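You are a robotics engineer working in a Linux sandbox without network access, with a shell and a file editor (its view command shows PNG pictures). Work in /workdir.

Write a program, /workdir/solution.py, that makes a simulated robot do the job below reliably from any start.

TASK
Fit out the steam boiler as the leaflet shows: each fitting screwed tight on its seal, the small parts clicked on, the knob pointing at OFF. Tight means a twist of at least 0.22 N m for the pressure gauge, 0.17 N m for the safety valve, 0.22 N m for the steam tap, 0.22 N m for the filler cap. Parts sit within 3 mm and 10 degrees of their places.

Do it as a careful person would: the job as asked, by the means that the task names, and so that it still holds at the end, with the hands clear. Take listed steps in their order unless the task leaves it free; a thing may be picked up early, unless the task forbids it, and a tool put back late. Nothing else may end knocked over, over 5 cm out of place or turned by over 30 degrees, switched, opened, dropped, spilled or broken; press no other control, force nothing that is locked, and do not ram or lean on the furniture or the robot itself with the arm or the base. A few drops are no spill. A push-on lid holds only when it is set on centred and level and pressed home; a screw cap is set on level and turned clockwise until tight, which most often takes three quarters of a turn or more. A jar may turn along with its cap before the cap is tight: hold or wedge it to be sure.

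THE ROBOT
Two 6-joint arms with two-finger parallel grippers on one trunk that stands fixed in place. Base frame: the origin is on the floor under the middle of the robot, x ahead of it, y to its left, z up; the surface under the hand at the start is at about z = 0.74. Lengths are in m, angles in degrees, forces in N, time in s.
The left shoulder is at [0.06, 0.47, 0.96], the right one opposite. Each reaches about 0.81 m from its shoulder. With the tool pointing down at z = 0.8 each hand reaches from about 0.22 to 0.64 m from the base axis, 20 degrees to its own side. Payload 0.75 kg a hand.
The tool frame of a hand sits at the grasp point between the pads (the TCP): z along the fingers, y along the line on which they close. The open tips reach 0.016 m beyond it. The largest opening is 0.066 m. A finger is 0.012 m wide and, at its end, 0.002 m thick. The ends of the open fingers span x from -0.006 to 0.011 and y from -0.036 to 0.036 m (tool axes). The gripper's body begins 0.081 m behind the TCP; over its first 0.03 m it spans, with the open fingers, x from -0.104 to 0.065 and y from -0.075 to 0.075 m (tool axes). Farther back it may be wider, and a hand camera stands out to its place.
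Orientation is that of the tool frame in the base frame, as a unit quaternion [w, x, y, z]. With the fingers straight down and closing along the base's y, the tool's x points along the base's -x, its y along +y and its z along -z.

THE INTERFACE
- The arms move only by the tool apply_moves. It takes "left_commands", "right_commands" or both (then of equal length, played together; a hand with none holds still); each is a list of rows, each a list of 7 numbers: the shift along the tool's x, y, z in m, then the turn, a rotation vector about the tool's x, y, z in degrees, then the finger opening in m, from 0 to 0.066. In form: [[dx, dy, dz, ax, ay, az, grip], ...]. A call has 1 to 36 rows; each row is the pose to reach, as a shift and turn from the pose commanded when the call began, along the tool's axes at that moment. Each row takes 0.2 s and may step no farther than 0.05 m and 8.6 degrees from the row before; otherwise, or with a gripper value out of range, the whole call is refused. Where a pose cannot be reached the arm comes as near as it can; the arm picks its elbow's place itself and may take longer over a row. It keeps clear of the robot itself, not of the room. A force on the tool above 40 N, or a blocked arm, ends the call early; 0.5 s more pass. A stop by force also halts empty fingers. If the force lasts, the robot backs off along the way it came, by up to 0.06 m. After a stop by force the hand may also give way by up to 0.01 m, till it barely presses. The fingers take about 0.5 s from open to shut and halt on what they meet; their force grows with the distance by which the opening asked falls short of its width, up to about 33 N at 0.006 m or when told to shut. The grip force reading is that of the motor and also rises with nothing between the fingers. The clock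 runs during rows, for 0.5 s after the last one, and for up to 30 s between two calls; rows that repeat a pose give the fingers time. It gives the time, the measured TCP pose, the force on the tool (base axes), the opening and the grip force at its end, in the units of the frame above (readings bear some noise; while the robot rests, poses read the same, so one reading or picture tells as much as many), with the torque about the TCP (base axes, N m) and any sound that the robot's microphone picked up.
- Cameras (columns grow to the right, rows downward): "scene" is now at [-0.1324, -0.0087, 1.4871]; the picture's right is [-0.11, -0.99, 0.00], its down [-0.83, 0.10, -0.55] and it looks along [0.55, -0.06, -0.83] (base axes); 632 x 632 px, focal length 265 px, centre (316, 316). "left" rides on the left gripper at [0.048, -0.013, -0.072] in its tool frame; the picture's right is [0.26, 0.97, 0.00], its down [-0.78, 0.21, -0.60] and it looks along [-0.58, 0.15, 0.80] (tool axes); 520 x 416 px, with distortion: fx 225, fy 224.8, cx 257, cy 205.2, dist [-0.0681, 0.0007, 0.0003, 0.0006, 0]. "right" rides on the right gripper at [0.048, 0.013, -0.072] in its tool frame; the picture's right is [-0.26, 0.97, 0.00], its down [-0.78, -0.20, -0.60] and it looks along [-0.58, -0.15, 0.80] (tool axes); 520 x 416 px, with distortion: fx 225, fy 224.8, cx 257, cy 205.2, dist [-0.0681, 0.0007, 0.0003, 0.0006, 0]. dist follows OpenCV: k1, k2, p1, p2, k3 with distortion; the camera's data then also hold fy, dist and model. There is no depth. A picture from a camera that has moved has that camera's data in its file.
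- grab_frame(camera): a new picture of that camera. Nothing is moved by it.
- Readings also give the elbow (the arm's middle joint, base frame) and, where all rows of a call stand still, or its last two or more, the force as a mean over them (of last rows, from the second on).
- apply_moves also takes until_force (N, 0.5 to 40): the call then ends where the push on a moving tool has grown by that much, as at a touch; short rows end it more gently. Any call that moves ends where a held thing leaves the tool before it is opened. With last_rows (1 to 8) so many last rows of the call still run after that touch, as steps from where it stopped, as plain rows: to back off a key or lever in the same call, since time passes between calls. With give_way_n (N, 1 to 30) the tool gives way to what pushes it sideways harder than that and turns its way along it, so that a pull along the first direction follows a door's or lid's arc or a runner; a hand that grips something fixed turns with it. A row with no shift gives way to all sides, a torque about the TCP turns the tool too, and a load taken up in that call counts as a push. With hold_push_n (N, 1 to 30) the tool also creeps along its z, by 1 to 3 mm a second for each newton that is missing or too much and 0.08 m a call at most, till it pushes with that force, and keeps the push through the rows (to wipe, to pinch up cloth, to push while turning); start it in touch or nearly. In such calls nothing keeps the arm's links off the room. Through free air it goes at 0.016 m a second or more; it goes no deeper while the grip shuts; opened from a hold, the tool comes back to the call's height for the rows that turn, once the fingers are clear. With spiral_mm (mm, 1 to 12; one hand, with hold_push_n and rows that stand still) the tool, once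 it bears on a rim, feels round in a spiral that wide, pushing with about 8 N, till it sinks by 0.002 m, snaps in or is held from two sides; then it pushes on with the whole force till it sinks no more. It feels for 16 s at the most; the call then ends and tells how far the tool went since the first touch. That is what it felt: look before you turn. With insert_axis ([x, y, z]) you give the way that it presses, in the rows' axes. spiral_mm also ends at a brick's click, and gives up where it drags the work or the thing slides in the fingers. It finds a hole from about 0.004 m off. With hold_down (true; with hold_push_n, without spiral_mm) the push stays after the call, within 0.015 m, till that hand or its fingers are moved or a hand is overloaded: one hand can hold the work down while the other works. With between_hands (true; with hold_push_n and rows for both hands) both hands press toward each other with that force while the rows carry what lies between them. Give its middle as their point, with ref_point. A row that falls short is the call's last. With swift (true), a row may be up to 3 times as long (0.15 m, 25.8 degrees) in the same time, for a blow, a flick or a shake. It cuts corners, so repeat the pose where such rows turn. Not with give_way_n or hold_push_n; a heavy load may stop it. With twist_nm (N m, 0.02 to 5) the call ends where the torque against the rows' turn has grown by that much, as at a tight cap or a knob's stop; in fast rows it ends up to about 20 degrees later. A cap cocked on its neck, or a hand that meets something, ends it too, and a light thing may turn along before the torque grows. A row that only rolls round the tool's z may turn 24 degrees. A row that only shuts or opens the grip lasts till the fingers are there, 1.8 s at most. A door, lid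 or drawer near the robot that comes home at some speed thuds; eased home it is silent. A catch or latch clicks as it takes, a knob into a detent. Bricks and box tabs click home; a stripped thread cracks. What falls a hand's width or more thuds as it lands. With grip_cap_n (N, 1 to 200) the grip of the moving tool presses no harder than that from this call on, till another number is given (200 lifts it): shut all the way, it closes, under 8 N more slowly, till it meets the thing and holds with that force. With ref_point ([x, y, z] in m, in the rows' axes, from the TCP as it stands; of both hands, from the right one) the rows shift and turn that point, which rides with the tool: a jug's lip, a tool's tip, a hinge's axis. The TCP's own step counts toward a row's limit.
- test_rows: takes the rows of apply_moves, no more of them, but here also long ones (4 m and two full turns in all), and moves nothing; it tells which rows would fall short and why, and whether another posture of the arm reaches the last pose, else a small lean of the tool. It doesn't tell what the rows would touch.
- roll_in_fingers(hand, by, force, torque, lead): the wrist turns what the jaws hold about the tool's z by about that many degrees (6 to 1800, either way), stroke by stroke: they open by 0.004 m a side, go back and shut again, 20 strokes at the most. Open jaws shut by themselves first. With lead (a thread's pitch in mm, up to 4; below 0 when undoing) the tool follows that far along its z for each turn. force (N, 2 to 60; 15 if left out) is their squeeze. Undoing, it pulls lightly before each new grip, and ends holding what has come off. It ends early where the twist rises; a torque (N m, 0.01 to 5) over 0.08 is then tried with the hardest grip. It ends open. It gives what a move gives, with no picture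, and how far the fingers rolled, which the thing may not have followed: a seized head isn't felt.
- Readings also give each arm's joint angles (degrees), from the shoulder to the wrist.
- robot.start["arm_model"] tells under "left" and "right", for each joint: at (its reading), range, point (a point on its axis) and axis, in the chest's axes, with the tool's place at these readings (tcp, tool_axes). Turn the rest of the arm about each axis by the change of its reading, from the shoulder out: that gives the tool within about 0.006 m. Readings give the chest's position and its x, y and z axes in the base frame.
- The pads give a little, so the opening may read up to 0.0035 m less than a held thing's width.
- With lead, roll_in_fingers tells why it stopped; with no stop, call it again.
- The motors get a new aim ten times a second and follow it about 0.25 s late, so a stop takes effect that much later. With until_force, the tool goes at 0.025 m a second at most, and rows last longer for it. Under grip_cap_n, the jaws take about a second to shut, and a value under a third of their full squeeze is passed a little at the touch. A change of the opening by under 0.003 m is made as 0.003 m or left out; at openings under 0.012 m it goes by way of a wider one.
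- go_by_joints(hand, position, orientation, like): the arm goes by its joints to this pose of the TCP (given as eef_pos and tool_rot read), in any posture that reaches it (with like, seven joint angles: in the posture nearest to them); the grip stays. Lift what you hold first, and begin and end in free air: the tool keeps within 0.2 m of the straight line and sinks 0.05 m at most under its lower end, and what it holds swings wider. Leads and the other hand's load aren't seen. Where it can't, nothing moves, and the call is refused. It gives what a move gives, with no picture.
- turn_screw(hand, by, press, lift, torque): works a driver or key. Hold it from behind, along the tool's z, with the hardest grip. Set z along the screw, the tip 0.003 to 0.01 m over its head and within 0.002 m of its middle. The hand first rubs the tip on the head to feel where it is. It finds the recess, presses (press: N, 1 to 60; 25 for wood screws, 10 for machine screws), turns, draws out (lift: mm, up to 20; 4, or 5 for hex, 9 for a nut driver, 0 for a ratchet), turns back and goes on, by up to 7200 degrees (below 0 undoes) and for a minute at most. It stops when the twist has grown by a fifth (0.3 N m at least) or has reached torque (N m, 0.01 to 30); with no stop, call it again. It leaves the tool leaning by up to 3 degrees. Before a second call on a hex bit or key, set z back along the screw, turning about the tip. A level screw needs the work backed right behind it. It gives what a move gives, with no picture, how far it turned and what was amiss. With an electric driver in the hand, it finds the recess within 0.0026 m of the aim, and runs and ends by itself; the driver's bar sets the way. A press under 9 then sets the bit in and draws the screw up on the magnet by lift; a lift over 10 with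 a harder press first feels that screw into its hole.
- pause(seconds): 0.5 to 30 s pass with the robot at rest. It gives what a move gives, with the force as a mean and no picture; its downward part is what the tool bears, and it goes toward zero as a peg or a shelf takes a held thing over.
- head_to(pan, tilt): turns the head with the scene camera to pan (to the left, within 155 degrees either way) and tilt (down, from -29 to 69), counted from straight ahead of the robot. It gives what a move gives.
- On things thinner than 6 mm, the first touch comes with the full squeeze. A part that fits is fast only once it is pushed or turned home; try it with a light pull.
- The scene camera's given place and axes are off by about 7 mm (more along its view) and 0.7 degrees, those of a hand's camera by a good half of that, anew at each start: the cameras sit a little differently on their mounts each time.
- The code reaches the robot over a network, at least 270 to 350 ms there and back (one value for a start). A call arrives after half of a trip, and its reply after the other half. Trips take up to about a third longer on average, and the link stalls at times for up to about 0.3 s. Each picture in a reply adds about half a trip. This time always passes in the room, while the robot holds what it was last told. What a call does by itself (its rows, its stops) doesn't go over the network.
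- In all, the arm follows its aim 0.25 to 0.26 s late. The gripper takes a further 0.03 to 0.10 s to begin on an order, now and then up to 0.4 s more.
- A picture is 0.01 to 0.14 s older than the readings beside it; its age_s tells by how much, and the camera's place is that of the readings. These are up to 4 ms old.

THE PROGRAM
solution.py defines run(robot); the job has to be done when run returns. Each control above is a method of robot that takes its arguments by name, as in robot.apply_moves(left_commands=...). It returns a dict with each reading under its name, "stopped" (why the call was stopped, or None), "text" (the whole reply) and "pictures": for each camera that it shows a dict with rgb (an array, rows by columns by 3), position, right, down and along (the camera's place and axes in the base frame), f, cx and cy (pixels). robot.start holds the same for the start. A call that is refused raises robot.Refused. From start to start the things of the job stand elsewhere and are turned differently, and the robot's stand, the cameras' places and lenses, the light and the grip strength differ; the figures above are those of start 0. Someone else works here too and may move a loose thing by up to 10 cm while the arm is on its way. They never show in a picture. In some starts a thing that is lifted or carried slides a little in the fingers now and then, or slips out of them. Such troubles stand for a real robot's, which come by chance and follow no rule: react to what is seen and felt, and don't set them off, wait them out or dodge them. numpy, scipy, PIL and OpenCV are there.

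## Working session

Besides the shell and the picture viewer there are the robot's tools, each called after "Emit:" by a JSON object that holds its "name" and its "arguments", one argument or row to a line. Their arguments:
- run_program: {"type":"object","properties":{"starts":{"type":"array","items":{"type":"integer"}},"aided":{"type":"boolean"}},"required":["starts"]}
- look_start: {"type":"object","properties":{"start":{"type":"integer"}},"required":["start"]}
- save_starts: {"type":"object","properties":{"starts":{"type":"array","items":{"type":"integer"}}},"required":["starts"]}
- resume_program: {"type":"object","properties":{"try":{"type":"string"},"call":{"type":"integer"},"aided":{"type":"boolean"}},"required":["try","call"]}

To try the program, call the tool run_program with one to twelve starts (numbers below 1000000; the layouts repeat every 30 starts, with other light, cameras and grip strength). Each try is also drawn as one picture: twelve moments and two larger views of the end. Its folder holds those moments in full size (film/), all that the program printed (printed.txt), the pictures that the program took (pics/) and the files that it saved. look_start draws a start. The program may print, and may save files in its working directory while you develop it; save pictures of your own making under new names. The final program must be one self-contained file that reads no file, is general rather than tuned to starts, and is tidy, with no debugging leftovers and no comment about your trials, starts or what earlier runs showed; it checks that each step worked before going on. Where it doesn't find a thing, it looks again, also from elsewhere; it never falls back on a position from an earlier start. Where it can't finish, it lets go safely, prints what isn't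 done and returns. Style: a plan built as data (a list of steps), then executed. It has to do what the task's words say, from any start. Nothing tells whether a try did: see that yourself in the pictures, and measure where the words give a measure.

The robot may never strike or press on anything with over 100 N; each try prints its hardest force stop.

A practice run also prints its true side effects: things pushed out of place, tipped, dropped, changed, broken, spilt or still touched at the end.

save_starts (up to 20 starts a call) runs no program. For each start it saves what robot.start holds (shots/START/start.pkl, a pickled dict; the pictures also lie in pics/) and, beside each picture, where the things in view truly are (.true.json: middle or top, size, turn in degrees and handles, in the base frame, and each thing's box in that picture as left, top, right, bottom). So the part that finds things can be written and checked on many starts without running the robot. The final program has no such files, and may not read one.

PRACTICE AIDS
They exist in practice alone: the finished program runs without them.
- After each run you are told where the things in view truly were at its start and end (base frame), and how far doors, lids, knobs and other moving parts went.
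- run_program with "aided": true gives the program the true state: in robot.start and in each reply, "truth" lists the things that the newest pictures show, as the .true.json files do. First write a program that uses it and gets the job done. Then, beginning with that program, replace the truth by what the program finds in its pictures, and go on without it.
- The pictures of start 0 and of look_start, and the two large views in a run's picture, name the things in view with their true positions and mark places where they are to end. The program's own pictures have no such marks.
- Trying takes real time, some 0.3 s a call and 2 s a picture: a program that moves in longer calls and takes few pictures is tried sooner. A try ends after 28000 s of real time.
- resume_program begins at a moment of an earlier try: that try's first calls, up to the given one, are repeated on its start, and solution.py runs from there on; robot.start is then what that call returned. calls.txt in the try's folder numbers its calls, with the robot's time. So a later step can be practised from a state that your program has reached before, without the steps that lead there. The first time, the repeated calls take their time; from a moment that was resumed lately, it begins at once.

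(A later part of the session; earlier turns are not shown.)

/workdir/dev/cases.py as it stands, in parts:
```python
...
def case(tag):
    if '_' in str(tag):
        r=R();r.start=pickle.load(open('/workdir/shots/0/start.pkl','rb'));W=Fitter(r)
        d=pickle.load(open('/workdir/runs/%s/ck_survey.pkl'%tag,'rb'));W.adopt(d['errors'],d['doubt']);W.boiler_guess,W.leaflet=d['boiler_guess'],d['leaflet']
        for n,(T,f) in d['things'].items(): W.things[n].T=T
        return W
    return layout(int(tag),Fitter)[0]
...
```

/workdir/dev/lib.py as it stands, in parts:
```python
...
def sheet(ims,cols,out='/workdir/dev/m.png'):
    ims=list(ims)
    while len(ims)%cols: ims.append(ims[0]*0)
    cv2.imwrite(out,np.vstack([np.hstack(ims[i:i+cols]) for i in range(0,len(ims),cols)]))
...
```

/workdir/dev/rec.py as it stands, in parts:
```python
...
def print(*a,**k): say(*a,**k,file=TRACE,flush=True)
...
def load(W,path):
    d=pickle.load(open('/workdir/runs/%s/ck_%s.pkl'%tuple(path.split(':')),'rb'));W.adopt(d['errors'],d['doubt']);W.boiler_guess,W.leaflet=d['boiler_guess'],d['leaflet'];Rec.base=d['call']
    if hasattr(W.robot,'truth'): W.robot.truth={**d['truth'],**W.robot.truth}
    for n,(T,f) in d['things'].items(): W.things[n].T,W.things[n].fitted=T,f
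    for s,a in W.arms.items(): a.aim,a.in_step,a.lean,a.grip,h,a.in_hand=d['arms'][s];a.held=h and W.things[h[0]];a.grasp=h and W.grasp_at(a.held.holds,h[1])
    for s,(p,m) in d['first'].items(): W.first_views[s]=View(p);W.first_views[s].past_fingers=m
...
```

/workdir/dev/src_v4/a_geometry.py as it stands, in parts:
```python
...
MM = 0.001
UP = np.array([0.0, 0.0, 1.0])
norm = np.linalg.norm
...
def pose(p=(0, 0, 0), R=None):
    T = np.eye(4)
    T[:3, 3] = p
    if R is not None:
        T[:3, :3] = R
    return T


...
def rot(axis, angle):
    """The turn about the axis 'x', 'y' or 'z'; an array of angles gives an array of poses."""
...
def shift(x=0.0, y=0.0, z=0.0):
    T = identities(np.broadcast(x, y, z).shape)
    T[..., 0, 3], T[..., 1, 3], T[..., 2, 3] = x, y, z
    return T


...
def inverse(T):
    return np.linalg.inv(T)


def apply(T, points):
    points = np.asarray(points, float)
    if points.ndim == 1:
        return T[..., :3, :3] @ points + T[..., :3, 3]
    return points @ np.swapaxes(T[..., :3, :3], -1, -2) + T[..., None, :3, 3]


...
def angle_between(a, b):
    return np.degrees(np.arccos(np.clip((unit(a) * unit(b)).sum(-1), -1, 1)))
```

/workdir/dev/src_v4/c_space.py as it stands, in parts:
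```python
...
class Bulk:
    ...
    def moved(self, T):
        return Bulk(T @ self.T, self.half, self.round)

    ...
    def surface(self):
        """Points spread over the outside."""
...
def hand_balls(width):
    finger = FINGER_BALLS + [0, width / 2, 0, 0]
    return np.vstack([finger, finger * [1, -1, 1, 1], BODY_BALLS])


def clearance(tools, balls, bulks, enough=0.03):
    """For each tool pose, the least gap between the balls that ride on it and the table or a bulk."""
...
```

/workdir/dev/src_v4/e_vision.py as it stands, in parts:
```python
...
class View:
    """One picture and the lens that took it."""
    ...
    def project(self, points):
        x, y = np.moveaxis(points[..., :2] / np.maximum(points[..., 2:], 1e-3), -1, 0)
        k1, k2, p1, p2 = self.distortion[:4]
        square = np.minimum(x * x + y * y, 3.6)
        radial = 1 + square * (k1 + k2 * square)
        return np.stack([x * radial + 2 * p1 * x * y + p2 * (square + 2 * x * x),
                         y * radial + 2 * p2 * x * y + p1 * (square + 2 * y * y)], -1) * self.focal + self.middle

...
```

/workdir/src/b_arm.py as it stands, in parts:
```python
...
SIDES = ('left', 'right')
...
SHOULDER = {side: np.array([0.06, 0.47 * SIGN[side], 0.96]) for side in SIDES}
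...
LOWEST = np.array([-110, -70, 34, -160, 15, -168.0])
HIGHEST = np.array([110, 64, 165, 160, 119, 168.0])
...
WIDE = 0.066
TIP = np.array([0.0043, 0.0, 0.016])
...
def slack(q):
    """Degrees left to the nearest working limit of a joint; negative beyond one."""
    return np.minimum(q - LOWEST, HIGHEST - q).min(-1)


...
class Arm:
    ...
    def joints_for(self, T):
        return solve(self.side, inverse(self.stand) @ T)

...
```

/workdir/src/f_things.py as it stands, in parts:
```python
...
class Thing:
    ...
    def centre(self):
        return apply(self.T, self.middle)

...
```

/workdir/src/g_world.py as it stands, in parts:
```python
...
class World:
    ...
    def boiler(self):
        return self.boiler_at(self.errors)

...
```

Emit:
{"name": "run_program", "arguments": {
  "starts": [60,61,62,64,65,69,70,71,74,76,78,79],
  "aided": true
}}

```text
start 60: the program ran to its end; ended at 108 s after 48 calls; force stops 0; side effects: none; picture: runs/070_start60/film.png
truly, at the start (base frame, m): blue seal middle [0.454, 0.379, 0.764], turned -118.0 degrees; red seal middle [0.421, 0.317, 0.764], turned -118.0 degrees; green seal middle [0.52, 0.344, 0.764], turned -118.0 degrees; black seal middle [0.488, 0.282, 0.764], turned -118.0 degrees; strainer middle [0.291, 0.23, 0.759], turned 105.0 degrees; pressure gauge middle [0.568, -0.437, 0.762], turned 49.0 degrees; safety valve middle [0.642, -0.298, 0.753], turned 118.0 degrees; steam tap middle [0.306, -0.402, 0.751], turned 27.0 degrees; filler cap middle [0.57, -0.311, 0.773], turned 96.0 degrees; red handwheel middle [0.374, -0.261, 0.748], turned -95.0 degrees; green lamp lens middle [0.317, -0.007, 0.748], turned -40.0 degrees; heat knob middle [0.69, -0.182, 0.75],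 turned -176.0 degrees; blue outlet stopper middle [0.388, -0.466, 0.75], turned -123.0 degrees; stopper stand middle [0.305, -0.205, 0.75], turned -90.0 degrees; seal board middle [0.473, 0.329, 0.754], turned -118.0 degrees; fitting board middle [0.5, -0.305, 0.75], turned -90.0 degrees
truly, at the end (base frame, m): blue seal middle [0.454, 0.379, 0.764], turned -118.0 degrees; red seal middle [0.421, 0.317, 0.764], turned -118.0 degrees; green seal middle [0.52, 0.344, 0.764], turned -118.0 degrees; black seal middle [0.488, 0.282, 0.764], turned -118.0 degrees; strainer middle [0.291, 0.23, 0.759], turned 105.0 degrees; pressure gauge middle [0.568, -0.437, 0.762], turned 49.0 degrees; safety valve middle [0.642, -0.298, 0.753], turned 118.0 degrees; steam tap middle [0.306, -0.402, 0.751], turned 27.0 degrees; filler cap middle [0.57, -0.311, 0.773], turned 96.0 degrees; red handwheel middle [0.374, -0.261, 0.748], turned -95.0 degrees; green lamp lens middle [0.317, -0.007, 0.748], turned -40.0 degrees; heat knob middle [0.69, -0.182, 0.75], turned -176.0 degrees; blue outlet stopper middle [0.388, -0.466, 0.75], turned -123.0 degrees; fitting board middle [0.5, -0.305, 0.75], turned -90.0 degrees; seal board middle [0.473, 0.329, 0.754], turned -118.0 degrees; stopper stand middle [0.305, -0.205, 0.75], turned -90.0 degrees
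t107 cpu34 []

start 61: the program ran to its end; ended at 115 s after 47 calls; force stops 0; side effects: none; picture: runs/070_start61/film.png
truly, at the start (base frame, m): black seal middle [0.584, 0.378, 0.764], turned -89.0 degrees; strainer middle [0.413, 0.493, 0.759], turned 38.0 degrees; pressure gauge middle [0.33, -0.059, 0.762], turned 100.0 degrees; safety valve middle [0.553, -0.322, 0.762], turned -156.0 degrees; filler cap middle [0.459, -0.173, 0.763], turned 165.0 degrees; red handwheel middle [0.369, 0.024, 0.748], turned -173.0 degrees; red lamp lens middle [0.399, 0.274, 0.748], turned -76.0 degrees; green lamp lens middle [0.341, 0.134, 0.748], turned -123.0 degrees; heat knob middle [0.592, -0.402, 0.75], turned -164.0 degrees; blue outlet stopper middle [0.361, -0.346, 0.75], turned -136.0 degrees; stopper stand middle [0.355, -0.155, 0.75], turned -90.0 degrees
truly, at the end (base frame, m): blue seal middle [0.507, 0.446, 0.764], turned -89.0 degrees; green seal middle [0.582, 0.448, 0.764], turned -89.0 degrees; black seal middle [0.584, 0.378, 0.764], turned -89.0 degrees; strainer middle [0.413, 0.493, 0.759], turned 38.0 degrees; pressure gauge middle [0.33, -0.059, 0.762], turned 100.0 degrees; safety valve middle [0.553, -0.322, 0.762], turned -156.0 degrees; filler cap middle [0.459, -0.173, 0.763], turned 165.0 degrees; red handwheel middle [0.369, 0.024, 0.748], turned -173.0 degrees; green lamp lens middle [0.341, 0.134, 0.748], turned -123.0 degrees; heat knob middle [0.592, -0.402, 0.75], turned -164.0 degrees; blue outlet stopper middle [0.361, -0.346, 0.75], turned -136.0 degrees; fitting board middle [0.631, -0.261, 0.75], turned -91.0 degrees; stopper stand middle [0.355, -0.155, 0.75], turned -90.0 degrees; seal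 board middle [0.548, 0.412, 0.754], turned -89.0 degrees
t114 cpu37 ['seal board e15 dt1', 'black seal e15 dt1', 'green seal e16 dt1', 'blue seal e15 dt1', 'strainer e16 dt0']

start 62: the program ran to its end; ended at 117 s after 48 calls; force stops 0; side effects: none; picture: runs/070_start62/film.png
truly, at the start (base frame, m): red seal middle [0.566, 0.25, 0.764], turned -68.0 degrees; black seal middle [0.636, 0.278, 0.764], turned -68.0 degrees; strainer middle [0.333, 0.272, 0.759], turned -127.0 degrees; pressure gauge middle [0.337, -0.143, 0.762], turned 113.0 degrees; safety valve middle [0.58, -0.449, 0.763], turned -31.0 degrees; steam tap middle [0.666, -0.078, 0.751], turned -86.0 degrees; filler cap middle [0.606, -0.383, 0.773], turned -116.0 degrees; red handwheel middle [0.528, -0.553, 0.748], turned -112.0 degrees; red lamp lens middle [0.327, 0.062, 0.748], turned -59.0 degrees; green lamp lens middle [0.562, 0.145, 0.748], turned 55.0 degrees; heat knob middle [0.336, -0.434, 0.75], turned 135.0 degrees; blue outlet stopper middle [0.421, -0.275, 0.75], turned 83.0 degrees; stopper stand middle [0.355, -0.255, 0.75], turned -90.0 degrees; fitting board middle [0.577, -0.393, 0.75], turned -90.0 degrees; seal board middle [0.59, 0.298, 0.754], turned -68.0 degrees
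truly, at the end (base frame, m): blue seal middle [0.54, 0.315, 0.764], turned -68.0 degrees; red seal middle [0.566, 0.25, 0.764], turned -68.0 degrees; green seal middle [0.61, 0.343, 0.764], turned -68.0 degrees; black seal middle [0.636, 0.278, 0.764], turned -68.0 degrees; strainer middle [0.333, 0.272, 0.759], turned -127.0 degrees; pressure gauge middle [0.337, -0.143, 0.762], turned 113.0 degrees; safety valve middle [0.58, -0.449, 0.763], turned -31.0 degrees; steam tap middle [0.666, -0.078, 0.751], turned -86.0 degrees; filler cap middle [0.606, -0.383, 0.773], turned -116.0 degrees; red handwheel middle [0.528, -0.553, 0.748], turned -112.0 degrees; green lamp lens middle [0.562, 0.145, 0.748], turned 55.0 degrees; heat knob middle [0.336, -0.434, 0.75], turned 135.0 degrees; blue outlet stopper middle [0.421, -0.275, 0.75], turned 83.0 degrees; fitting board middle [0.577, -0.393, 0.75], turned -90.0 degrees; seal board middle [0.59, 0.298, 0.754], turned -68.0 degrees
t116 cpu35 []

start 64: the program ran to its end; ended at 113 s after 48 calls; force stops 0; side effects: none; picture: runs/070_start64/film.png
truly, at the start (base frame, m): blue seal middle [0.508, 0.372, 0.764], turned -58.0 degrees; red seal middle [0.545, 0.313, 0.764], turned -58.0 degrees; green seal middle [0.571, 0.413, 0.764], turned -58.0 degrees; black seal middle [0.609, 0.353, 0.764], turned -58.0 degrees; strainer middle [0.352, 0.346, 0.759], turned 160.0 degrees; safety valve middle [0.307, -0.347, 0.753], turned 113.0 degrees; steam tap middle [0.301, -0.278, 0.751], turned -166.0 degrees; filler cap middle [0.648, -0.114, 0.763], turned 159.0 degrees; red handwheel middle [0.414, -0.27, 0.748], turned 94.0 degrees; green lamp lens middle [0.324, 0.14, 0.748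], turned -124.0 degrees; heat knob middle [0.337, -0.037, 0.75], turned -26.0 degrees; blue outlet stopper middle [0.516, -0.12, 0.75], turned -1.0 degrees; stopper stand middle [0.355, -0.155, 0.75], turned -90.0 degrees; seal board middle [0.56, 0.364, 0.754], turned -58.0 degrees
truly, at the end (base frame, m): blue seal middle [0.508, 0.372, 0.764], turned -58.0 degrees; red seal middle [0.545, 0.313, 0.764], turned -58.0 degrees; green seal middle [0.571, 0.413, 0.764], turned -58.0 degrees; black seal middle [0.609, 0.353, 0.764], turned -58.0 degrees; strainer middle [0.352, 0.346, 0.759], turned 160.0 degrees; safety valve middle [0.307, -0.347, 0.753], turned 113.0 degrees; steam tap middle [0.301, -0.278, 0.751], turned -166.0 degrees; filler cap middle [0.648, -0.114, 0.763], turned 159.0 degrees; red handwheel middle [0.414, -0.27, 0.748], turned 94.0 degrees; green lamp lens middle [0.324, 0.14, 0.748], turned -124.0 degrees; heat knob middle [0.337, -0.037, 0.75], turned -26.0 degrees; blue outlet stopper middle [0.516, -0.12, 0.75], turned -1.0 degrees; stopper stand middle [0.355, -0.155, 0.75], turned -90.0 degrees; fitting board middle [0.55, -0.255, 0.75], turned -90.0 degrees; seal board middle [0.56, 0.364, 0.754], turned -58.0 degrees
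t113 cpu40 []

start 65: the program ran to its end; ended at 127 s after 52 calls; force stops 0; side effects: none; picture: runs/070_start65/film.png
truly, at the start (base frame, m): blue seal middle [0.488, 0.408, 0.764], turned -101.0 degrees; red seal middle [0.475, 0.34, 0.764], turned -101.0 degrees; green seal middle [0.562, 0.394, 0.764], turned -101.0 degrees; black seal middle [0.549, 0.326, 0.764], turned -101.0 degrees; strainer middle [0.343, 0.398, 0.759], turned -115.0 degrees; pressure gauge middle [0.604, -0.074, 0.762], turned -105.0 degrees; safety valve middle [0.354, -0.378, 0.753], turned -91.0 degrees; steam tap middle [0.525, -0.177, 0.751], turned 84.0 degrees; filler cap middle [0.359, -0.439, 0.763], turned -54.0 degrees; red handwheel middle [0.306, -0.247, 0.748], turned 153.0 degrees; red lamp lens middle [0.296, 0.169, 0.748], turned 131.0 degrees; heat knob middle [0.724, -0.221, 0.75], turned 177.0 degrees; blue outlet stopper middle [0.383, -0.137, 0.75], turned 97.0 degrees; stopper stand middle [0.305, -0.155, 0.75], turned -90.0 degrees; fitting board middle [0.439, -0.294, 0.75], turned -81.0 degrees; seal board middle [0.521, 0.366, 0.754], turned -101.0 degrees
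truly, at the end (base frame, m): blue seal middle [0.488, 0.408, 0.764], turned -101.0 degrees; red seal middle [0.475, 0.34, 0.764], turned -101.0 degrees; green seal middle [0.562, 0.394, 0.764], turned -101.0 degrees; black seal middle [0.549, 0.326, 0.764], turned -101.0 degrees; strainer middle [0.343, 0.398, 0.759], turned -115.0 degrees; pressure gauge middle [0.604, -0.074, 0.762], turned -105.0 degrees; safety valve middle [0.354, -0.378, 0.753], turned -91.0 degrees; steam tap middle [0.525, -0.177, 0.751], turned 84.0 degrees; filler cap middle [0.359, -0.439, 0.763], turned -54.0 degrees; red handwheel middle [0.306, -0.247, 0.748], turned 153.0 degrees; red lamp lens middle [0.296, 0.169, 0.748], turned 131.0 degrees; green lamp lens middle [0.558, 0.152, 0.748], turned 33.0 degrees; heat knob middle [0.724, -0.221, 0.75], turned 177.0 degrees; blue outlet stopper middle [0.383, -0.137, 0.75], turned 97.0 degrees; fitting board middle [0.439, -0.294, 0.75], turned -81.0 degrees; seal board middle [0.521, 0.366, 0.754], turned -101.0 degrees
t126 cpu44 ['heat knob e8 dt180']

start 69: the program ran to its end; ended at 123 s after 48 calls; force stops 0; side effects: none; picture: runs/070_start69/film.png
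truly, at the start (base frame, m): red seal middle [0.525, 0.375, 0.764], turned -107.0 degrees; black seal middle [0.597, 0.353, 0.764], turned -107.0 degrees; strainer middle [0.372, 0.312, 0.759], turned 167.0 degrees; pressure gauge middle [0.661, -0.211, 0.762], turned -45.0 degrees; safety valve middle [0.371, -0.292, 0.753], turned 14.0 degrees; steam tap middle [0.643, -0.147, 0.751], turned -45.0 degrees; filler cap middle [0.45, -0.418, 0.763], turned -107.0 degrees; red handwheel middle [0.421, -0.223, 0.748], turned 87.0 degrees; red lamp lens middle [0.307, 0.256, 0.748], turned 25.0 degrees; green lamp lens middle [0.352, 0.105, 0.748], turned -60.0 degrees; heat knob middle [0.636, -0.382, 0.75], turned -34.0 degrees; blue outlet stopper middle [0.379, -0.095, 0.75], turned -140.0 degrees; stopper stand middle [0.355, -0.155, 0.75], turned -90.0 degrees; seal board middle [0.574, 0.397, 0.754], turned -107.0 degrees; fitting board middle [0.55, -0.255, 0.75], turned -90.0 degrees
truly, at the end (base frame, m): red seal middle [0.525, 0.375, 0.764], turned -107.0 degrees; black seal middle [0.597, 0.353, 0.764], turned -107.0 degrees; strainer middle [0.372, 0.312, 0.759], turned 167.0 degrees; pressure gauge middle [0.661, -0.211, 0.762], turned -45.0 degrees; safety valve middle [0.371, -0.292, 0.753], turned 14.0 degrees; steam tap middle [0.643, -0.147, 0.751], turned -45.0 degrees; filler cap middle [0.45, -0.418, 0.763], turned -107.0 degrees; red handwheel middle [0.421, -0.223, 0.748], turned 87.0 degrees; red lamp lens middle [0.307, 0.256, 0.748], turned 25.0 degrees; green lamp lens middle [0.352, 0.105, 0.748], turned -60.0 degrees; heat knob middle [0.636, -0.382, 0.75], turned -34.0 degrees; blue outlet stopper middle [0.379, -0.095, 0.75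], turned -140.0 degrees; fitting board middle [0.55, -0.255, 0.75], turned -90.0 degrees; seal board middle [0.574, 0.397, 0.754], turned -107.0 degrees
t123 cpu36 []

start 70: the program ran to its end; ended at 118 s after 51 calls; force stops 0; side effects: none; picture: runs/070_start70/film.png
truly, at the start (base frame, m): red seal middle [0.502, 0.353, 0.764], turned -61.0 degrees; green seal middle [0.534, 0.45, 0.764], turned -61.0 degrees; black seal middle [0.568, 0.389, 0.764], turned -61.0 degrees; strainer middle [0.369, 0.337, 0.759], turned -24.0 degrees; pressure gauge middle [0.592, 0.012, 0.762], turned -103.0 degrees; safety valve middle [0.572, -0.233, 0.752], turned 31.0 degrees; steam tap middle [0.469, -0.135, 0.751], turned -77.0 degrees; filler cap middle [0.573, -0.137, 0.763], turned 34.0 degrees; red handwheel middle [0.374, -0.155, 0.748], turned 66.0 degrees; green lamp lens middle [0.27, 0.321, 0.748], turned -57.0 degrees; heat knob middle [0.311, -0.331, 0.75], turned -123.0 degrees; blue outlet stopper middle [0.301, -0.256, 0.75], turned -141.0 degrees; stopper stand middle [0.305, -0.155, 0.75], turned -90.0 degrees; seal board middle [0.52, 0.403, 0.754], turned -61.0 degrees; fitting board middle [0.476, -0.292, 0.75], turned -78.0 degrees; leaflet middle [0.754, 0.072, 0.873], turned -87.0 degrees
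truly, at the end (base frame, m): blue seal middle [0.468, 0.414, 0.764], turned -61.0 degrees; red seal middle [0.502, 0.353, 0.764], turned -61.0 degrees; green seal middle [0.534, 0.45, 0.764], turned -61.0 degrees; black seal middle [0.568, 0.389, 0.764], turned -61.0 degrees; strainer middle [0.369, 0.337, 0.759], turned -24.0 degrees; pressure gauge middle [0.592, 0.012, 0.762], turned -103.0 degrees; safety valve middle [0.572, -0.233, 0.752], turned 31.0 degrees; steam tap middle [0.469, -0.135, 0.751], turned -77.0 degrees; filler cap middle [0.573, -0.137, 0.763], turned 34.0 degrees; red handwheel middle [0.374, -0.155, 0.748], turned 66.0 degrees; red lamp lens middle [0.597, 0.178, 0.748], turned 93.0 degrees; green lamp lens middle [0.27, 0.321, 0.748], turned -57.0 degrees; heat knob middle [0.311, -0.331, 0.75], turned -123.0 degrees; blue outlet stopper middle [0.301, -0.256, 0.75], turned -141.0 degrees; fitting board middle [0.476, -0.292, 0.75], turned -78.0 degrees; seal board middle [0.52, 0.403, 0.754], turned -61.0 degrees
t117 cpu32 []

start 71: the program ran to its end; ended at 126 s after 51 calls; force stops 0; side effects: none; picture: runs/070_start71/film.png
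truly, at the start (base frame, m): blue seal middle [0.332, 0.28, 0.764], turned -68.0 degrees; red seal middle [0.358, 0.215, 0.764], turned -68.0 degrees; green seal middle [0.401, 0.308, 0.764], turned -68.0 degrees; black seal middle [0.428, 0.243, 0.764], turned -68.0 degrees; strainer middle [0.606, 0.095, 0.759], turned -137.0 degrees; pressure gauge middle [0.291, -0.201, 0.762], turned 163.0 degrees; safety valve middle [0.649, -0.309, 0.752], turned 117.0 degrees; steam tap middle [0.602, -0.109, 0.751], turned 167.0 degrees; filler cap middle [0.499, -0.331, 0.773], turned -127.0 degrees; red handwheel middle [0.298, -0.054, 0.748], turned -152.0 degrees; red lamp lens middle [0.329, 0.086, 0.748], turned -65.0 degrees; green lamp lens middle [0.287, 0.066, 0.748], turned 62.0 degrees; heat knob middle [0.331, -0.369, 0.75], turned -18.0 degrees; blue outlet stopper middle [0.318, -0.441, 0.75], turned -138.0 degrees; stopper stand middle [0.305, -0.305, 0.75], turned -90.0 degrees; seal board middle [0.382, 0.262, 0.754], turned -68.0 degrees
truly, at the end (base frame, m): blue seal middle [0.332, 0.28, 0.764], turned -68.0 degrees; red seal middle [0.358, 0.215, 0.764], turned -68.0 degrees; green seal middle [0.401, 0.308, 0.764], turned -68.0 degrees; black seal middle [0.428, 0.243, 0.764], turned -68.0 degrees; strainer middle [0.606, 0.095, 0.759], turned -137.0 degrees; pressure gauge middle [0.291, -0.201, 0.762], turned 163.0 degrees; safety valve middle [0.649, -0.309, 0.752], turned 117.0 degrees; steam tap middle [0.602, -0.109, 0.751], turned 167.0 degrees; filler cap middle [0.499, -0.331, 0.773], turned -127.0 degrees; red handwheel middle [0.298, -0.054, 0.748], turned -152.0 degrees; red lamp lens middle [0.329, 0.086, 0.748], turned -65.0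 degrees; green lamp lens middle [0.287, 0.066, 0.748], turned 62.0 degrees; heat knob middle [0.331, -0.369, 0.75], turned -18.0 degrees; blue outlet stopper middle [0.318, -0.441, 0.75], turned -138.0 degrees; fitting board middle [0.488, -0.421, 0.75], turned -67.0 degrees; seal board middle [0.382, 0.262, 0.754], turned -68.0 degrees
t125 cpu39 []

start 74: the program ran to its end; ended at 126 s after 52 calls; force stops 0; side effects: none; picture: runs/070_start74/film.png
truly, at the start (base frame, m): blue seal middle [0.483, 0.463, 0.764], turned -63.0 degrees; red seal middle [0.515, 0.4, 0.764], turned -63.0 degrees; green seal middle [0.55, 0.497, 0.764], turned -63.0 degrees; black seal middle [0.582, 0.434, 0.764], turned -63.0 degrees; strainer middle [0.305, 0.284, 0.759], turned 25.0 degrees; pressure gauge middle [0.594, -0.116, 0.772], turned -124.0 degrees; safety valve middle [0.4, -0.085, 0.752], turned -14.0 degrees; steam tap middle [0.44, -0.318, 0.751], turned -168.0 degrees; filler cap middle [0.6, 0.007, 0.763], turned 81.0 degrees; red handwheel middle [0.315, -0.243, 0.748], turned 25.0 degrees; red lamp lens middle [0.449, 0.318, 0.748], turned 90.0 degrees; heat knob middle [0.285, -0.033, 0.75], turned 53.0 degrees; blue outlet stopper middle [0.377, -0.059, 0.75], turned -77.0 degrees; stopper stand middle [0.305, -0.105, 0.75], turned -90.0 degrees; fitting board middle [0.526, -0.185, 0.75], turned -86.0 degrees; seal board middle [0.535, 0.45, 0.754], turned -63.0 degrees
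truly, at the end (base frame, m): blue seal middle [0.483, 0.463, 0.764], turned -63.0 degrees; red seal middle [0.515, 0.4, 0.764], turned -63.0 degrees; green seal middle [0.55, 0.497, 0.764], turned -63.0 degrees; black seal middle [0.582, 0.434, 0.764], turned -63.0 degrees; strainer middle [0.305, 0.284, 0.759], turned 25.0 degrees; pressure gauge middle [0.594, -0.116, 0.772], turned -124.0 degrees; safety valve middle [0.4, -0.085, 0.752], turned -14.0 degrees; steam tap middle [0.44, -0.318, 0.751], turned -168.0 degrees; filler cap middle [0.6, 0.007, 0.763], turned 81.0 degrees; red handwheel middle [0.315, -0.243, 0.748], turned 25.0 degrees; red lamp lens middle [0.449, 0.318, 0.748], turned 90.0 degrees; heat knob middle [0.285, -0.033, 0.75], turned 53.0 degrees; blue outlet stopper middle [0.377, -0.059, 0.75], turned -77.0 degrees; stopper stand middle [0.305, -0.105, 0.75], turned -90.0 degrees; fitting board middle [0.526, -0.185, 0.75], turned -86.0 degrees; seal board middle [0.535, 0.45, 0.754], turned -63.0 degrees
t125 cpu33 []

start 76: the program ran to its end; ended at 124 s after 52 calls; force stops 0; side effects: none; picture: runs/070_start76/film.png
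truly, at the start (base frame, m): blue seal middle [0.472, 0.359, 0.764], turned -99.0 degrees; red seal middle [0.461, 0.289, 0.764], turned -99.0 degrees; green seal middle [0.546, 0.347, 0.764], turned -99.0 degrees; black seal middle [0.535, 0.278, 0.764], turned -99.0 degrees; strainer middle [0.361, 0.238, 0.759], turned 127.0 degrees; pressure gauge middle [0.437, -0.251, 0.762], turned -163.0 degrees; safety valve middle [0.313, -0.238, 0.753], turned 29.0 degrees; filler cap middle [0.649, -0.16, 0.773], turned 72.0 degrees; red handwheel middle [0.329, 0.016, 0.748], turned 164.0 degrees; red lamp lens middle [0.361, 0.524, 0.748], turned -179.0 degrees; green lamp lens middle [0.663, 0.428, 0.748], turned -5.0 degrees; heat knob middle [0.348, -0.323, 0.75], turned -92.0 degrees; blue outlet stopper middle [0.374, 0.117, 0.75], turned 136.0 degrees; stopper stand middle [0.355, -0.155, 0.75], turned -90.0 degrees; fitting board middle [0.594, -0.232, 0.75], turned -91.0 degrees; seal board middle [0.506, 0.318, 0.754], turned -99.0 degrees
truly, at the end (base frame, m): blue seal middle [0.472, 0.359, 0.764], turned -99.0 degrees; red seal middle [0.461, 0.289, 0.764], turned -99.0 degrees; green seal middle [0.546, 0.347, 0.764], turned -99.0 degrees; black seal middle [0.535, 0.278, 0.764], turned -99.0 degrees; strainer middle [0.361, 0.238, 0.759], turned 127.0 degrees; pressure gauge middle [0.437, -0.251, 0.762], turned -163.0 degrees; safety valve middle [0.313, -0.238, 0.753], turned 29.0 degrees; steam tap middle [0.653, -0.037, 0.751], turned 151.0 degrees; filler cap middle [0.649, -0.16, 0.773], turned 72.0 degrees; red handwheel middle [0.329, 0.016, 0.748], turned 164.0 degrees; red lamp lens middle [0.361, 0.524, 0.748], turned -179.0 degrees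; heat knob middle [0.348, -0.323, 0.75], turned -92.0 degrees; blue outlet stopper middle [0.374, 0.117, 0.75], turned 136.0 degrees; stopper stand middle [0.355, -0.155, 0.75], turned -90.0 degrees; seal board middle [0.506, 0.318, 0.754], turned -99.0 degrees; fitting board middle [0.594, -0.232, 0.75], turned -91.0 degrees
t124 cpu40 ['green lens e1 dt89']

start 78: the program ran to its end; ended at 121 s after 49 calls; force stops 0; side effects: none; picture: runs/070_start78/film.png
truly, at the start (base frame, m): blue seal middle [0.505, 0.262, 0.764], turned -88.0 degrees; red seal middle [0.508, 0.192, 0.764], turned -88.0 degrees; green seal middle [0.58, 0.265, 0.764], turned -88.0 degrees; black seal middle [0.583, 0.195, 0.764], turned -88.0 degrees; strainer middle [0.569, 0.416, 0.759], turned 15.0 degrees; pressure gauge middle [0.646, -0.15, 0.762], turned 100.0 degrees; safety valve middle [0.677, -0.371, 0.753], turned 173.0 degrees; steam tap middle [0.38, -0.545, 0.751], turned -77.0 degrees; filler cap middle [0.618, -0.483, 0.768], turned -130.0 degrees; red handwheel middle [0.35, -0.213, 0.748], turned -151.0 degrees; red lamp lens middle [0.349, 0.289, 0.748], turned -160.0 degrees; green lamp lens middle [0.591, 0.09, 0.748], turned 150.0 degrees; heat knob middle [0.34, -0.402, 0.75], turned 17.0 degrees; blue outlet stopper middle [0.552, -0.564, 0.75], turned 7.0 degrees; seal board middle [0.547, 0.229, 0.754], turned -88.0 degrees; stopper stand middle [0.355, -0.305, 0.75], turned -90.0 degrees
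truly, at the end (base frame, m): blue seal middle [0.505, 0.262, 0.764], turned -88.0 degrees; red seal middle [0.508, 0.192, 0.764], turned -88.0 degrees; green seal middle [0.58, 0.265, 0.764], turned -88.0 degrees; black seal middle [0.583, 0.195, 0.764], turned -88.0 degrees; strainer middle [0.569, 0.416, 0.759], turned 15.0 degrees; pressure gauge middle [0.646, -0.15, 0.762], turned 100.0 degrees; safety valve middle [0.677, -0.371, 0.753], turned 173.0 degrees; steam tap middle [0.38, -0.545, 0.751], turned -77.0 degrees; filler cap middle [0.618, -0.483, 0.768], turned -130.0 degrees; red handwheel middle [0.35, -0.213, 0.748], turned -151.0 degrees; red lamp lens middle [0.349, 0.289, 0.748], turned -160.0 degrees; green lamp lens middle [0.591, 0.09, 0.748], turned 150.0 degrees; heat knob middle [0.34, -0.402, 0.75], turned 17.0 degrees; blue outlet stopper middle [0.552, -0.564, 0.75], turned 7.0 degrees; fitting board middle [0.532, -0.389, 0.75], turned -81.0 degrees; stopper stand middle [0.355, -0.305, 0.75], turned -90.0 degrees
t120 cpu31 []

start 79: the program ran to its end; ended at 211 s after 68 calls; force stops 0; side effects: none; picture: runs/070_start79/film.png
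truly, at the start (base frame, m): blue seal middle [0.46, 0.4, 0.764], turned -90.0 degrees; red seal middle [0.46, 0.33, 0.764], turned -90.0 degrees; green seal middle [0.535, 0.4, 0.764], turned -90.0 degrees; black seal middle [0.535, 0.33, 0.764], turned -90.0 degrees; strainer middle [0.348, 0.356, 0.759], turned -2.0 degrees; pressure gauge middle [0.291, 0.05, 0.762], turned -156.0 degrees; safety valve middle [0.629, -0.188, 0.753], turned -87.0 degrees; steam tap middle [0.411, -0.326, 0.754], turned -17.0 degrees; filler cap middle [0.4, -0.199, 0.768], turned -25.0 degrees; red handwheel middle [0.304, -0.227, 0.748], turned -54.0 degrees; red lamp lens middle [0.455, 0.521, 0.748], turned 139.0 degrees; heat knob middle [0.27, -0.366, 0.75], turned 110.0 degrees; blue outlet stopper middle [0.295, 0.17, 0.75], turned -167.0 degrees; stopper stand middle [0.305, -0.155, 0.75], turned -90.0 degrees; seal board middle [0.5, 0.365, 0.754], turned -90.0 degrees; fitting board middle [0.506, -0.269, 0.75], turned -85.0 degrees
truly, at the end (base frame, m): blue seal middle [0.46, 0.4, 0.764], turned -90.0 degrees; red seal middle [0.46, 0.33, 0.764], turned -90.0 degrees; green seal middle [0.535, 0.4, 0.764], turned -90.0 degrees; black seal middle [0.535, 0.33, 0.764], turned -90.0 degrees; strainer middle [0.348, 0.356, 0.759], turned -2.0 degrees; pressure gauge middle [0.291, 0.05, 0.762], turned -156.0 degrees; safety valve middle [0.629, -0.188, 0.753], turned -87.0 degrees; steam tap middle [0.411, -0.326, 0.754], turned -17.0 degrees; filler cap middle [0.4, -0.199, 0.768], turned -25.0 degrees; red handwheel middle [0.304, -0.227, 0.748], turned -54.0 degrees; red lamp lens middle [0.455, 0.521, 0.748], turned 139.0 degrees; green lamp lens middle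 [0.583, 0.207, 0.748], turned -82.0 degrees; heat knob middle [0.27, -0.366, 0.75], turned 110.0 degrees; blue outlet stopper middle [0.295, 0.17, 0.75], turned -167.0 degrees; seal board middle [0.5, 0.365, 0.754], turned -90.0 degrees; leaflet middle [0.733, 0.134, 0.873], turned -96.0 degrees
t210 cpu44 []
```

```bash
cd /workdir/dev && cat > t72.py <<'E'
from cases import *
import lib
lib.HIGHEST[1]=float(sys.argv[2]);lib.LOWEST[2]=float(sys.argv[3])
CASES=[('070_start60','red lens'),('070_start61','steam tap'),('070_start62','steam tap'),('070_start64','pressure gauge'),('070_start64','red lens'),('070_start64','filler cap'),('070_start70','pressure gauge'),('070_start71','steam tap'),('070_start74','filler cap'),('070_start74','green lens'),('070_start76','steam tap'),('070_start78','pressure gauge'),('24','steam tap'),('28','pressure gauge'),('069_start42','strainer'),('069_start37','red lens')]
rng=np.random.default_rng(0)
for s,n in CASES[int(sys.argv[1])::2]:
    W=case(s);th=W.things[n];o=[]
    bulks=W.bulks([th]);own=[b.moved(th.T) for b in th.bulks]
    top=max(b.surface()[:,2].max() for b in own)
    N=300000;tilt=np.degrees(np.arccos(rng.uniform(0.3,1,N)));R_=rot('z',rng.uniform(0,360,N))@rot('y',180-tilt)@rot('z',rng.uniform(0,360,N))
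    for L in (0,35,55):
        lean=rng.uniform(-60,60,N)*(L>0)
        end=TIP+np.c_[np.sin(np.radians(lean)),0*lean,np.cos(np.radians(lean))]*(L+5.5)*MM-[0,0,.0055]
        c=np.r_[th.centre[:2],top];T=shift(*c)@R_@shift(*-end.T)
        res=[]
        for arm in W.arms.values():
            ok=np.flatnonzero(slack(arm.joints_for(T))>0)[:12000]
            if len(ok):
                room=clearance(T[ok],hand_balls(.025*(L>0)),bulks);k=room>.002
                res+=list(zip(ok[k],room[k]))
        if not res: o.append('L%d none'%L);continue
        i,room=np.array(res).T;j=int(i[room.argmax()]);o.append('L%d n%d room %.0f tilt %.0f rake %.0f'%(L,len(i),room.max()*1e3,tilt[j],angle_between(T[j,:3,:3]@(end[j]-TIP+[0,0,.0055]+[0,0,1e-6]),-UP)))
    print(s,n,((th.centre-W.boiler[:3,3])[:2]*1e3).round(),'d%.0f'%min(norm((th.centre-SHOULDER[x])[:2])*1e3 for x in SIDES),'|',' | '.join(o),flush=True)
E
(python3 t72.py 0 69 24 > /tmp/a.txt & python3 t72.py 1 69 24 > /tmp/b.txt; wait); paste -d'\n' /tmp/a.txt /tmp/b.txt; grep -h "joints allow" -r ../runs/069_start36/calls.txt | head -2; python3 - <<'E'
import pickle
L=pickle.load(open('/workdir/runs/069_start36/log.pkl','rb'))
print([l for l in L[5][2].get('text','').split('\n') if 'allow' in l] or [l for n,k,o in L[:40] for l in o.get('text','').split('\n') if 'allow' in l][:2])
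E
```

```text
070_start60 red lens [158.  39.] d685 | L0 none | L35 n101 room 17 tilt 42 rake 46 | L55 n799 room 25 tilt 58 rake 52
070_start61 steam tap [ 140. -107.] d706 | L0 none | L35 n759 room 27 tilt 53 rake 61 | L55 n1963 room 30 tilt 48 rake 49
070_start62 steam tap [182. -26.] d733 | L0 none | L35 none | L55 n310 room 17 tilt 36 rake 25
070_start64 pressure gauge [132. -15.] d704 | L0 none | L35 n46 room 14 tilt 36 rake 31 | L55 n485 room 27 tilt 34 rake 19
070_start64 red lens [153.  75.] d671 | L0 none | L35 n164 room 17 tilt 46 rake 48 | L55 n844 room 29 tilt 53 rake 52
070_start64 filler cap [ 160. -168.] d687 | L0 n5436 room 30 tilt 44 rake 44 | L35 n6758 room 30 tilt 47 rake 26 | L55 n7303 room 30 tilt 46 rake 58
070_start70 pressure gauge [152. -43.] d698 | L0 none | L35 n731 room 23 tilt 34 rake 36 | L55 n2926 room 30 tilt 31 rake 26
070_start71 steam tap [166. -23.] d643 | L0 n705 room 19 tilt 30 rake 30 | L35 n2071 room 30 tilt 32 rake 32 | L55 n3080 room 30 tilt 15 rake 2
070_start74 filler cap [160. -99.] d706 | L0 n106 room 8 tilt 42 rake 42 | L35 n2471 room 30 tilt 41 rake 44 | L55 n5058 room 30 tilt 27 rake 17
070_start74 green lens [161.  72.] d610 | L0 n523 room 18 tilt 22 rake 22 | L35 n1917 room 30 tilt 32 rake 42 | L55 n2769 room 30 tilt 47 rake 50
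070_start76 steam tap [ 166. -100.] d731 | L0 none | L35 n774 room 22 tilt 43 rake 41 | L55 n2195 room 30 tilt 40 rake 32
070_start78 pressure gauge [156. -54.] d674 | L0 n18 room 7 tilt 24 rake 24 | L35 n989 room 27 tilt 32 rake 31 | L55 n2264 room 30 tilt 31 rake 19
24 steam tap [151.  29.] d668 | L0 n2 room 3 tilt 21 rake 21 | L35 n472 room 25 tilt 26 rake 24 | L55 n1487 room 30 tilt 25 rake 25
28 pressure gauge [ 137. -108.] d679 | L0 n69 room 7 tilt 57 rake 57 | L35 n1383 room 30 tilt 56 rake 62 | L55 n2724 room 30 tilt 46 rake 30
069_start42 strainer [141.  87.] d694 | L0 none | L35 n958 room 29 tilt 54 rake 62 | L55 n2710 room 30 tilt 50 rake 45
069_start37 red lens [162. -32.] d669 | L0 none | L35 n272 room 21 tilt 32 rake 32 | L55 n891 room 30 tilt 34 rake 38
["left joints allow a turn about the tool's z of: [60.0, -280.0]", "left joints allow a turn about the tool's z of: [70.0, -270.0]"]
```

```bash
cd /workdir/dev && cat > t73.py <<'E'
from lib import *
ims=[]
for f in ['../runs/069_start36/film/04_613s.png','../runs/069_start36/film/06_1156s.png','../runs/069_start33/film/'+sorted(__import__('os').listdir('../runs/069_start33/film'))[5],'../runs/069_start33/film/'+sorted(__import__('os').listdir('../runs/069_start33/film'))[8]]:
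    im=cv2.imread(f);print(im.shape);ims.append(cv2.resize(im,(720,720*im.shape[0]//im.shape[1])))
sheet(ims,2,'/tmp/m.png')
E
python3 t73.py
```

```text
(400, 640, 3)
(400, 640, 3)
(400, 640, 3)
(400, 640, 3)
```

View /tmp/m.png

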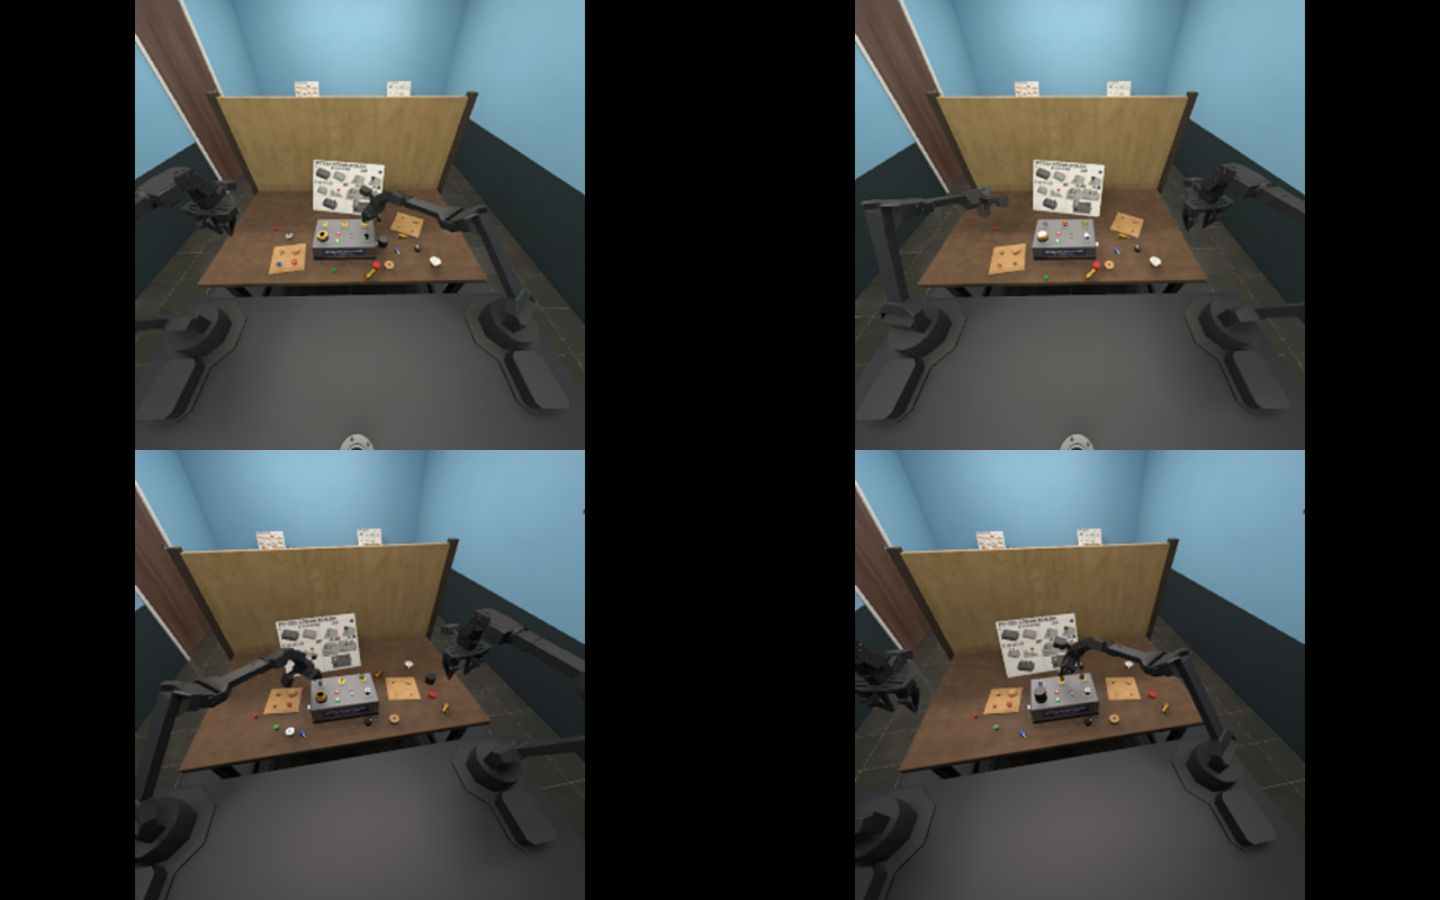

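```bash
cd /workdir/dev && cat > t73.py <<'E'
from lay import *
ims=[]
for s in (0,3,8):
    st=pickle.load(open(f'/workdir/shots/{s}/start.pkl','rb'));p=st['pictures']['scene'];v=View(p)
    back=inverse(pose(p['position'],np.array([p['right'],p['down'],p['along']]).T))
    for side in SIDES:
        w,x,y,z=st[side+'_tool_rot'];T=pose(st[side+'_eef_pos'],Rotation.from_quat([x,y,z,w]).as_matrix())
        B=hand_balls(WIDE);P=apply(back@T,B[:,:3]);uv=v.project(P);m=v.project(apply(back@T,np.array([[-.01,0,-.08]])))[0];k=3.2
        im=cv2.warpAffine(v.rgb[:,:,::-1].copy(),np.array([[k,0,250-k*m[0]],[0,k,250-k*m[1]]]),(500,500),flags=cv2.INTER_CUBIC)
        im=((im/255.)**.5*255).astype(np.uint8);mask=np.zeros((500,500),np.uint8)
        for a,b,c in zip(uv,B,P): cv2.circle(mask,tuple(((a-m)*k+250).round().astype(int).tolist()),max(1,int(b[3]/c[2]*v.focal[0]*k)),255,-1)
        cv2.drawContours(im,cv2.findContours(mask,cv2.RETR_LIST,cv2.CHAIN_APPROX_NONE)[0],-1,(0,255,255),1);ims.append(im)
sheet(ims,3,'/tmp/m.png')
E
python3 t73.py
```

```text
(no output)
```

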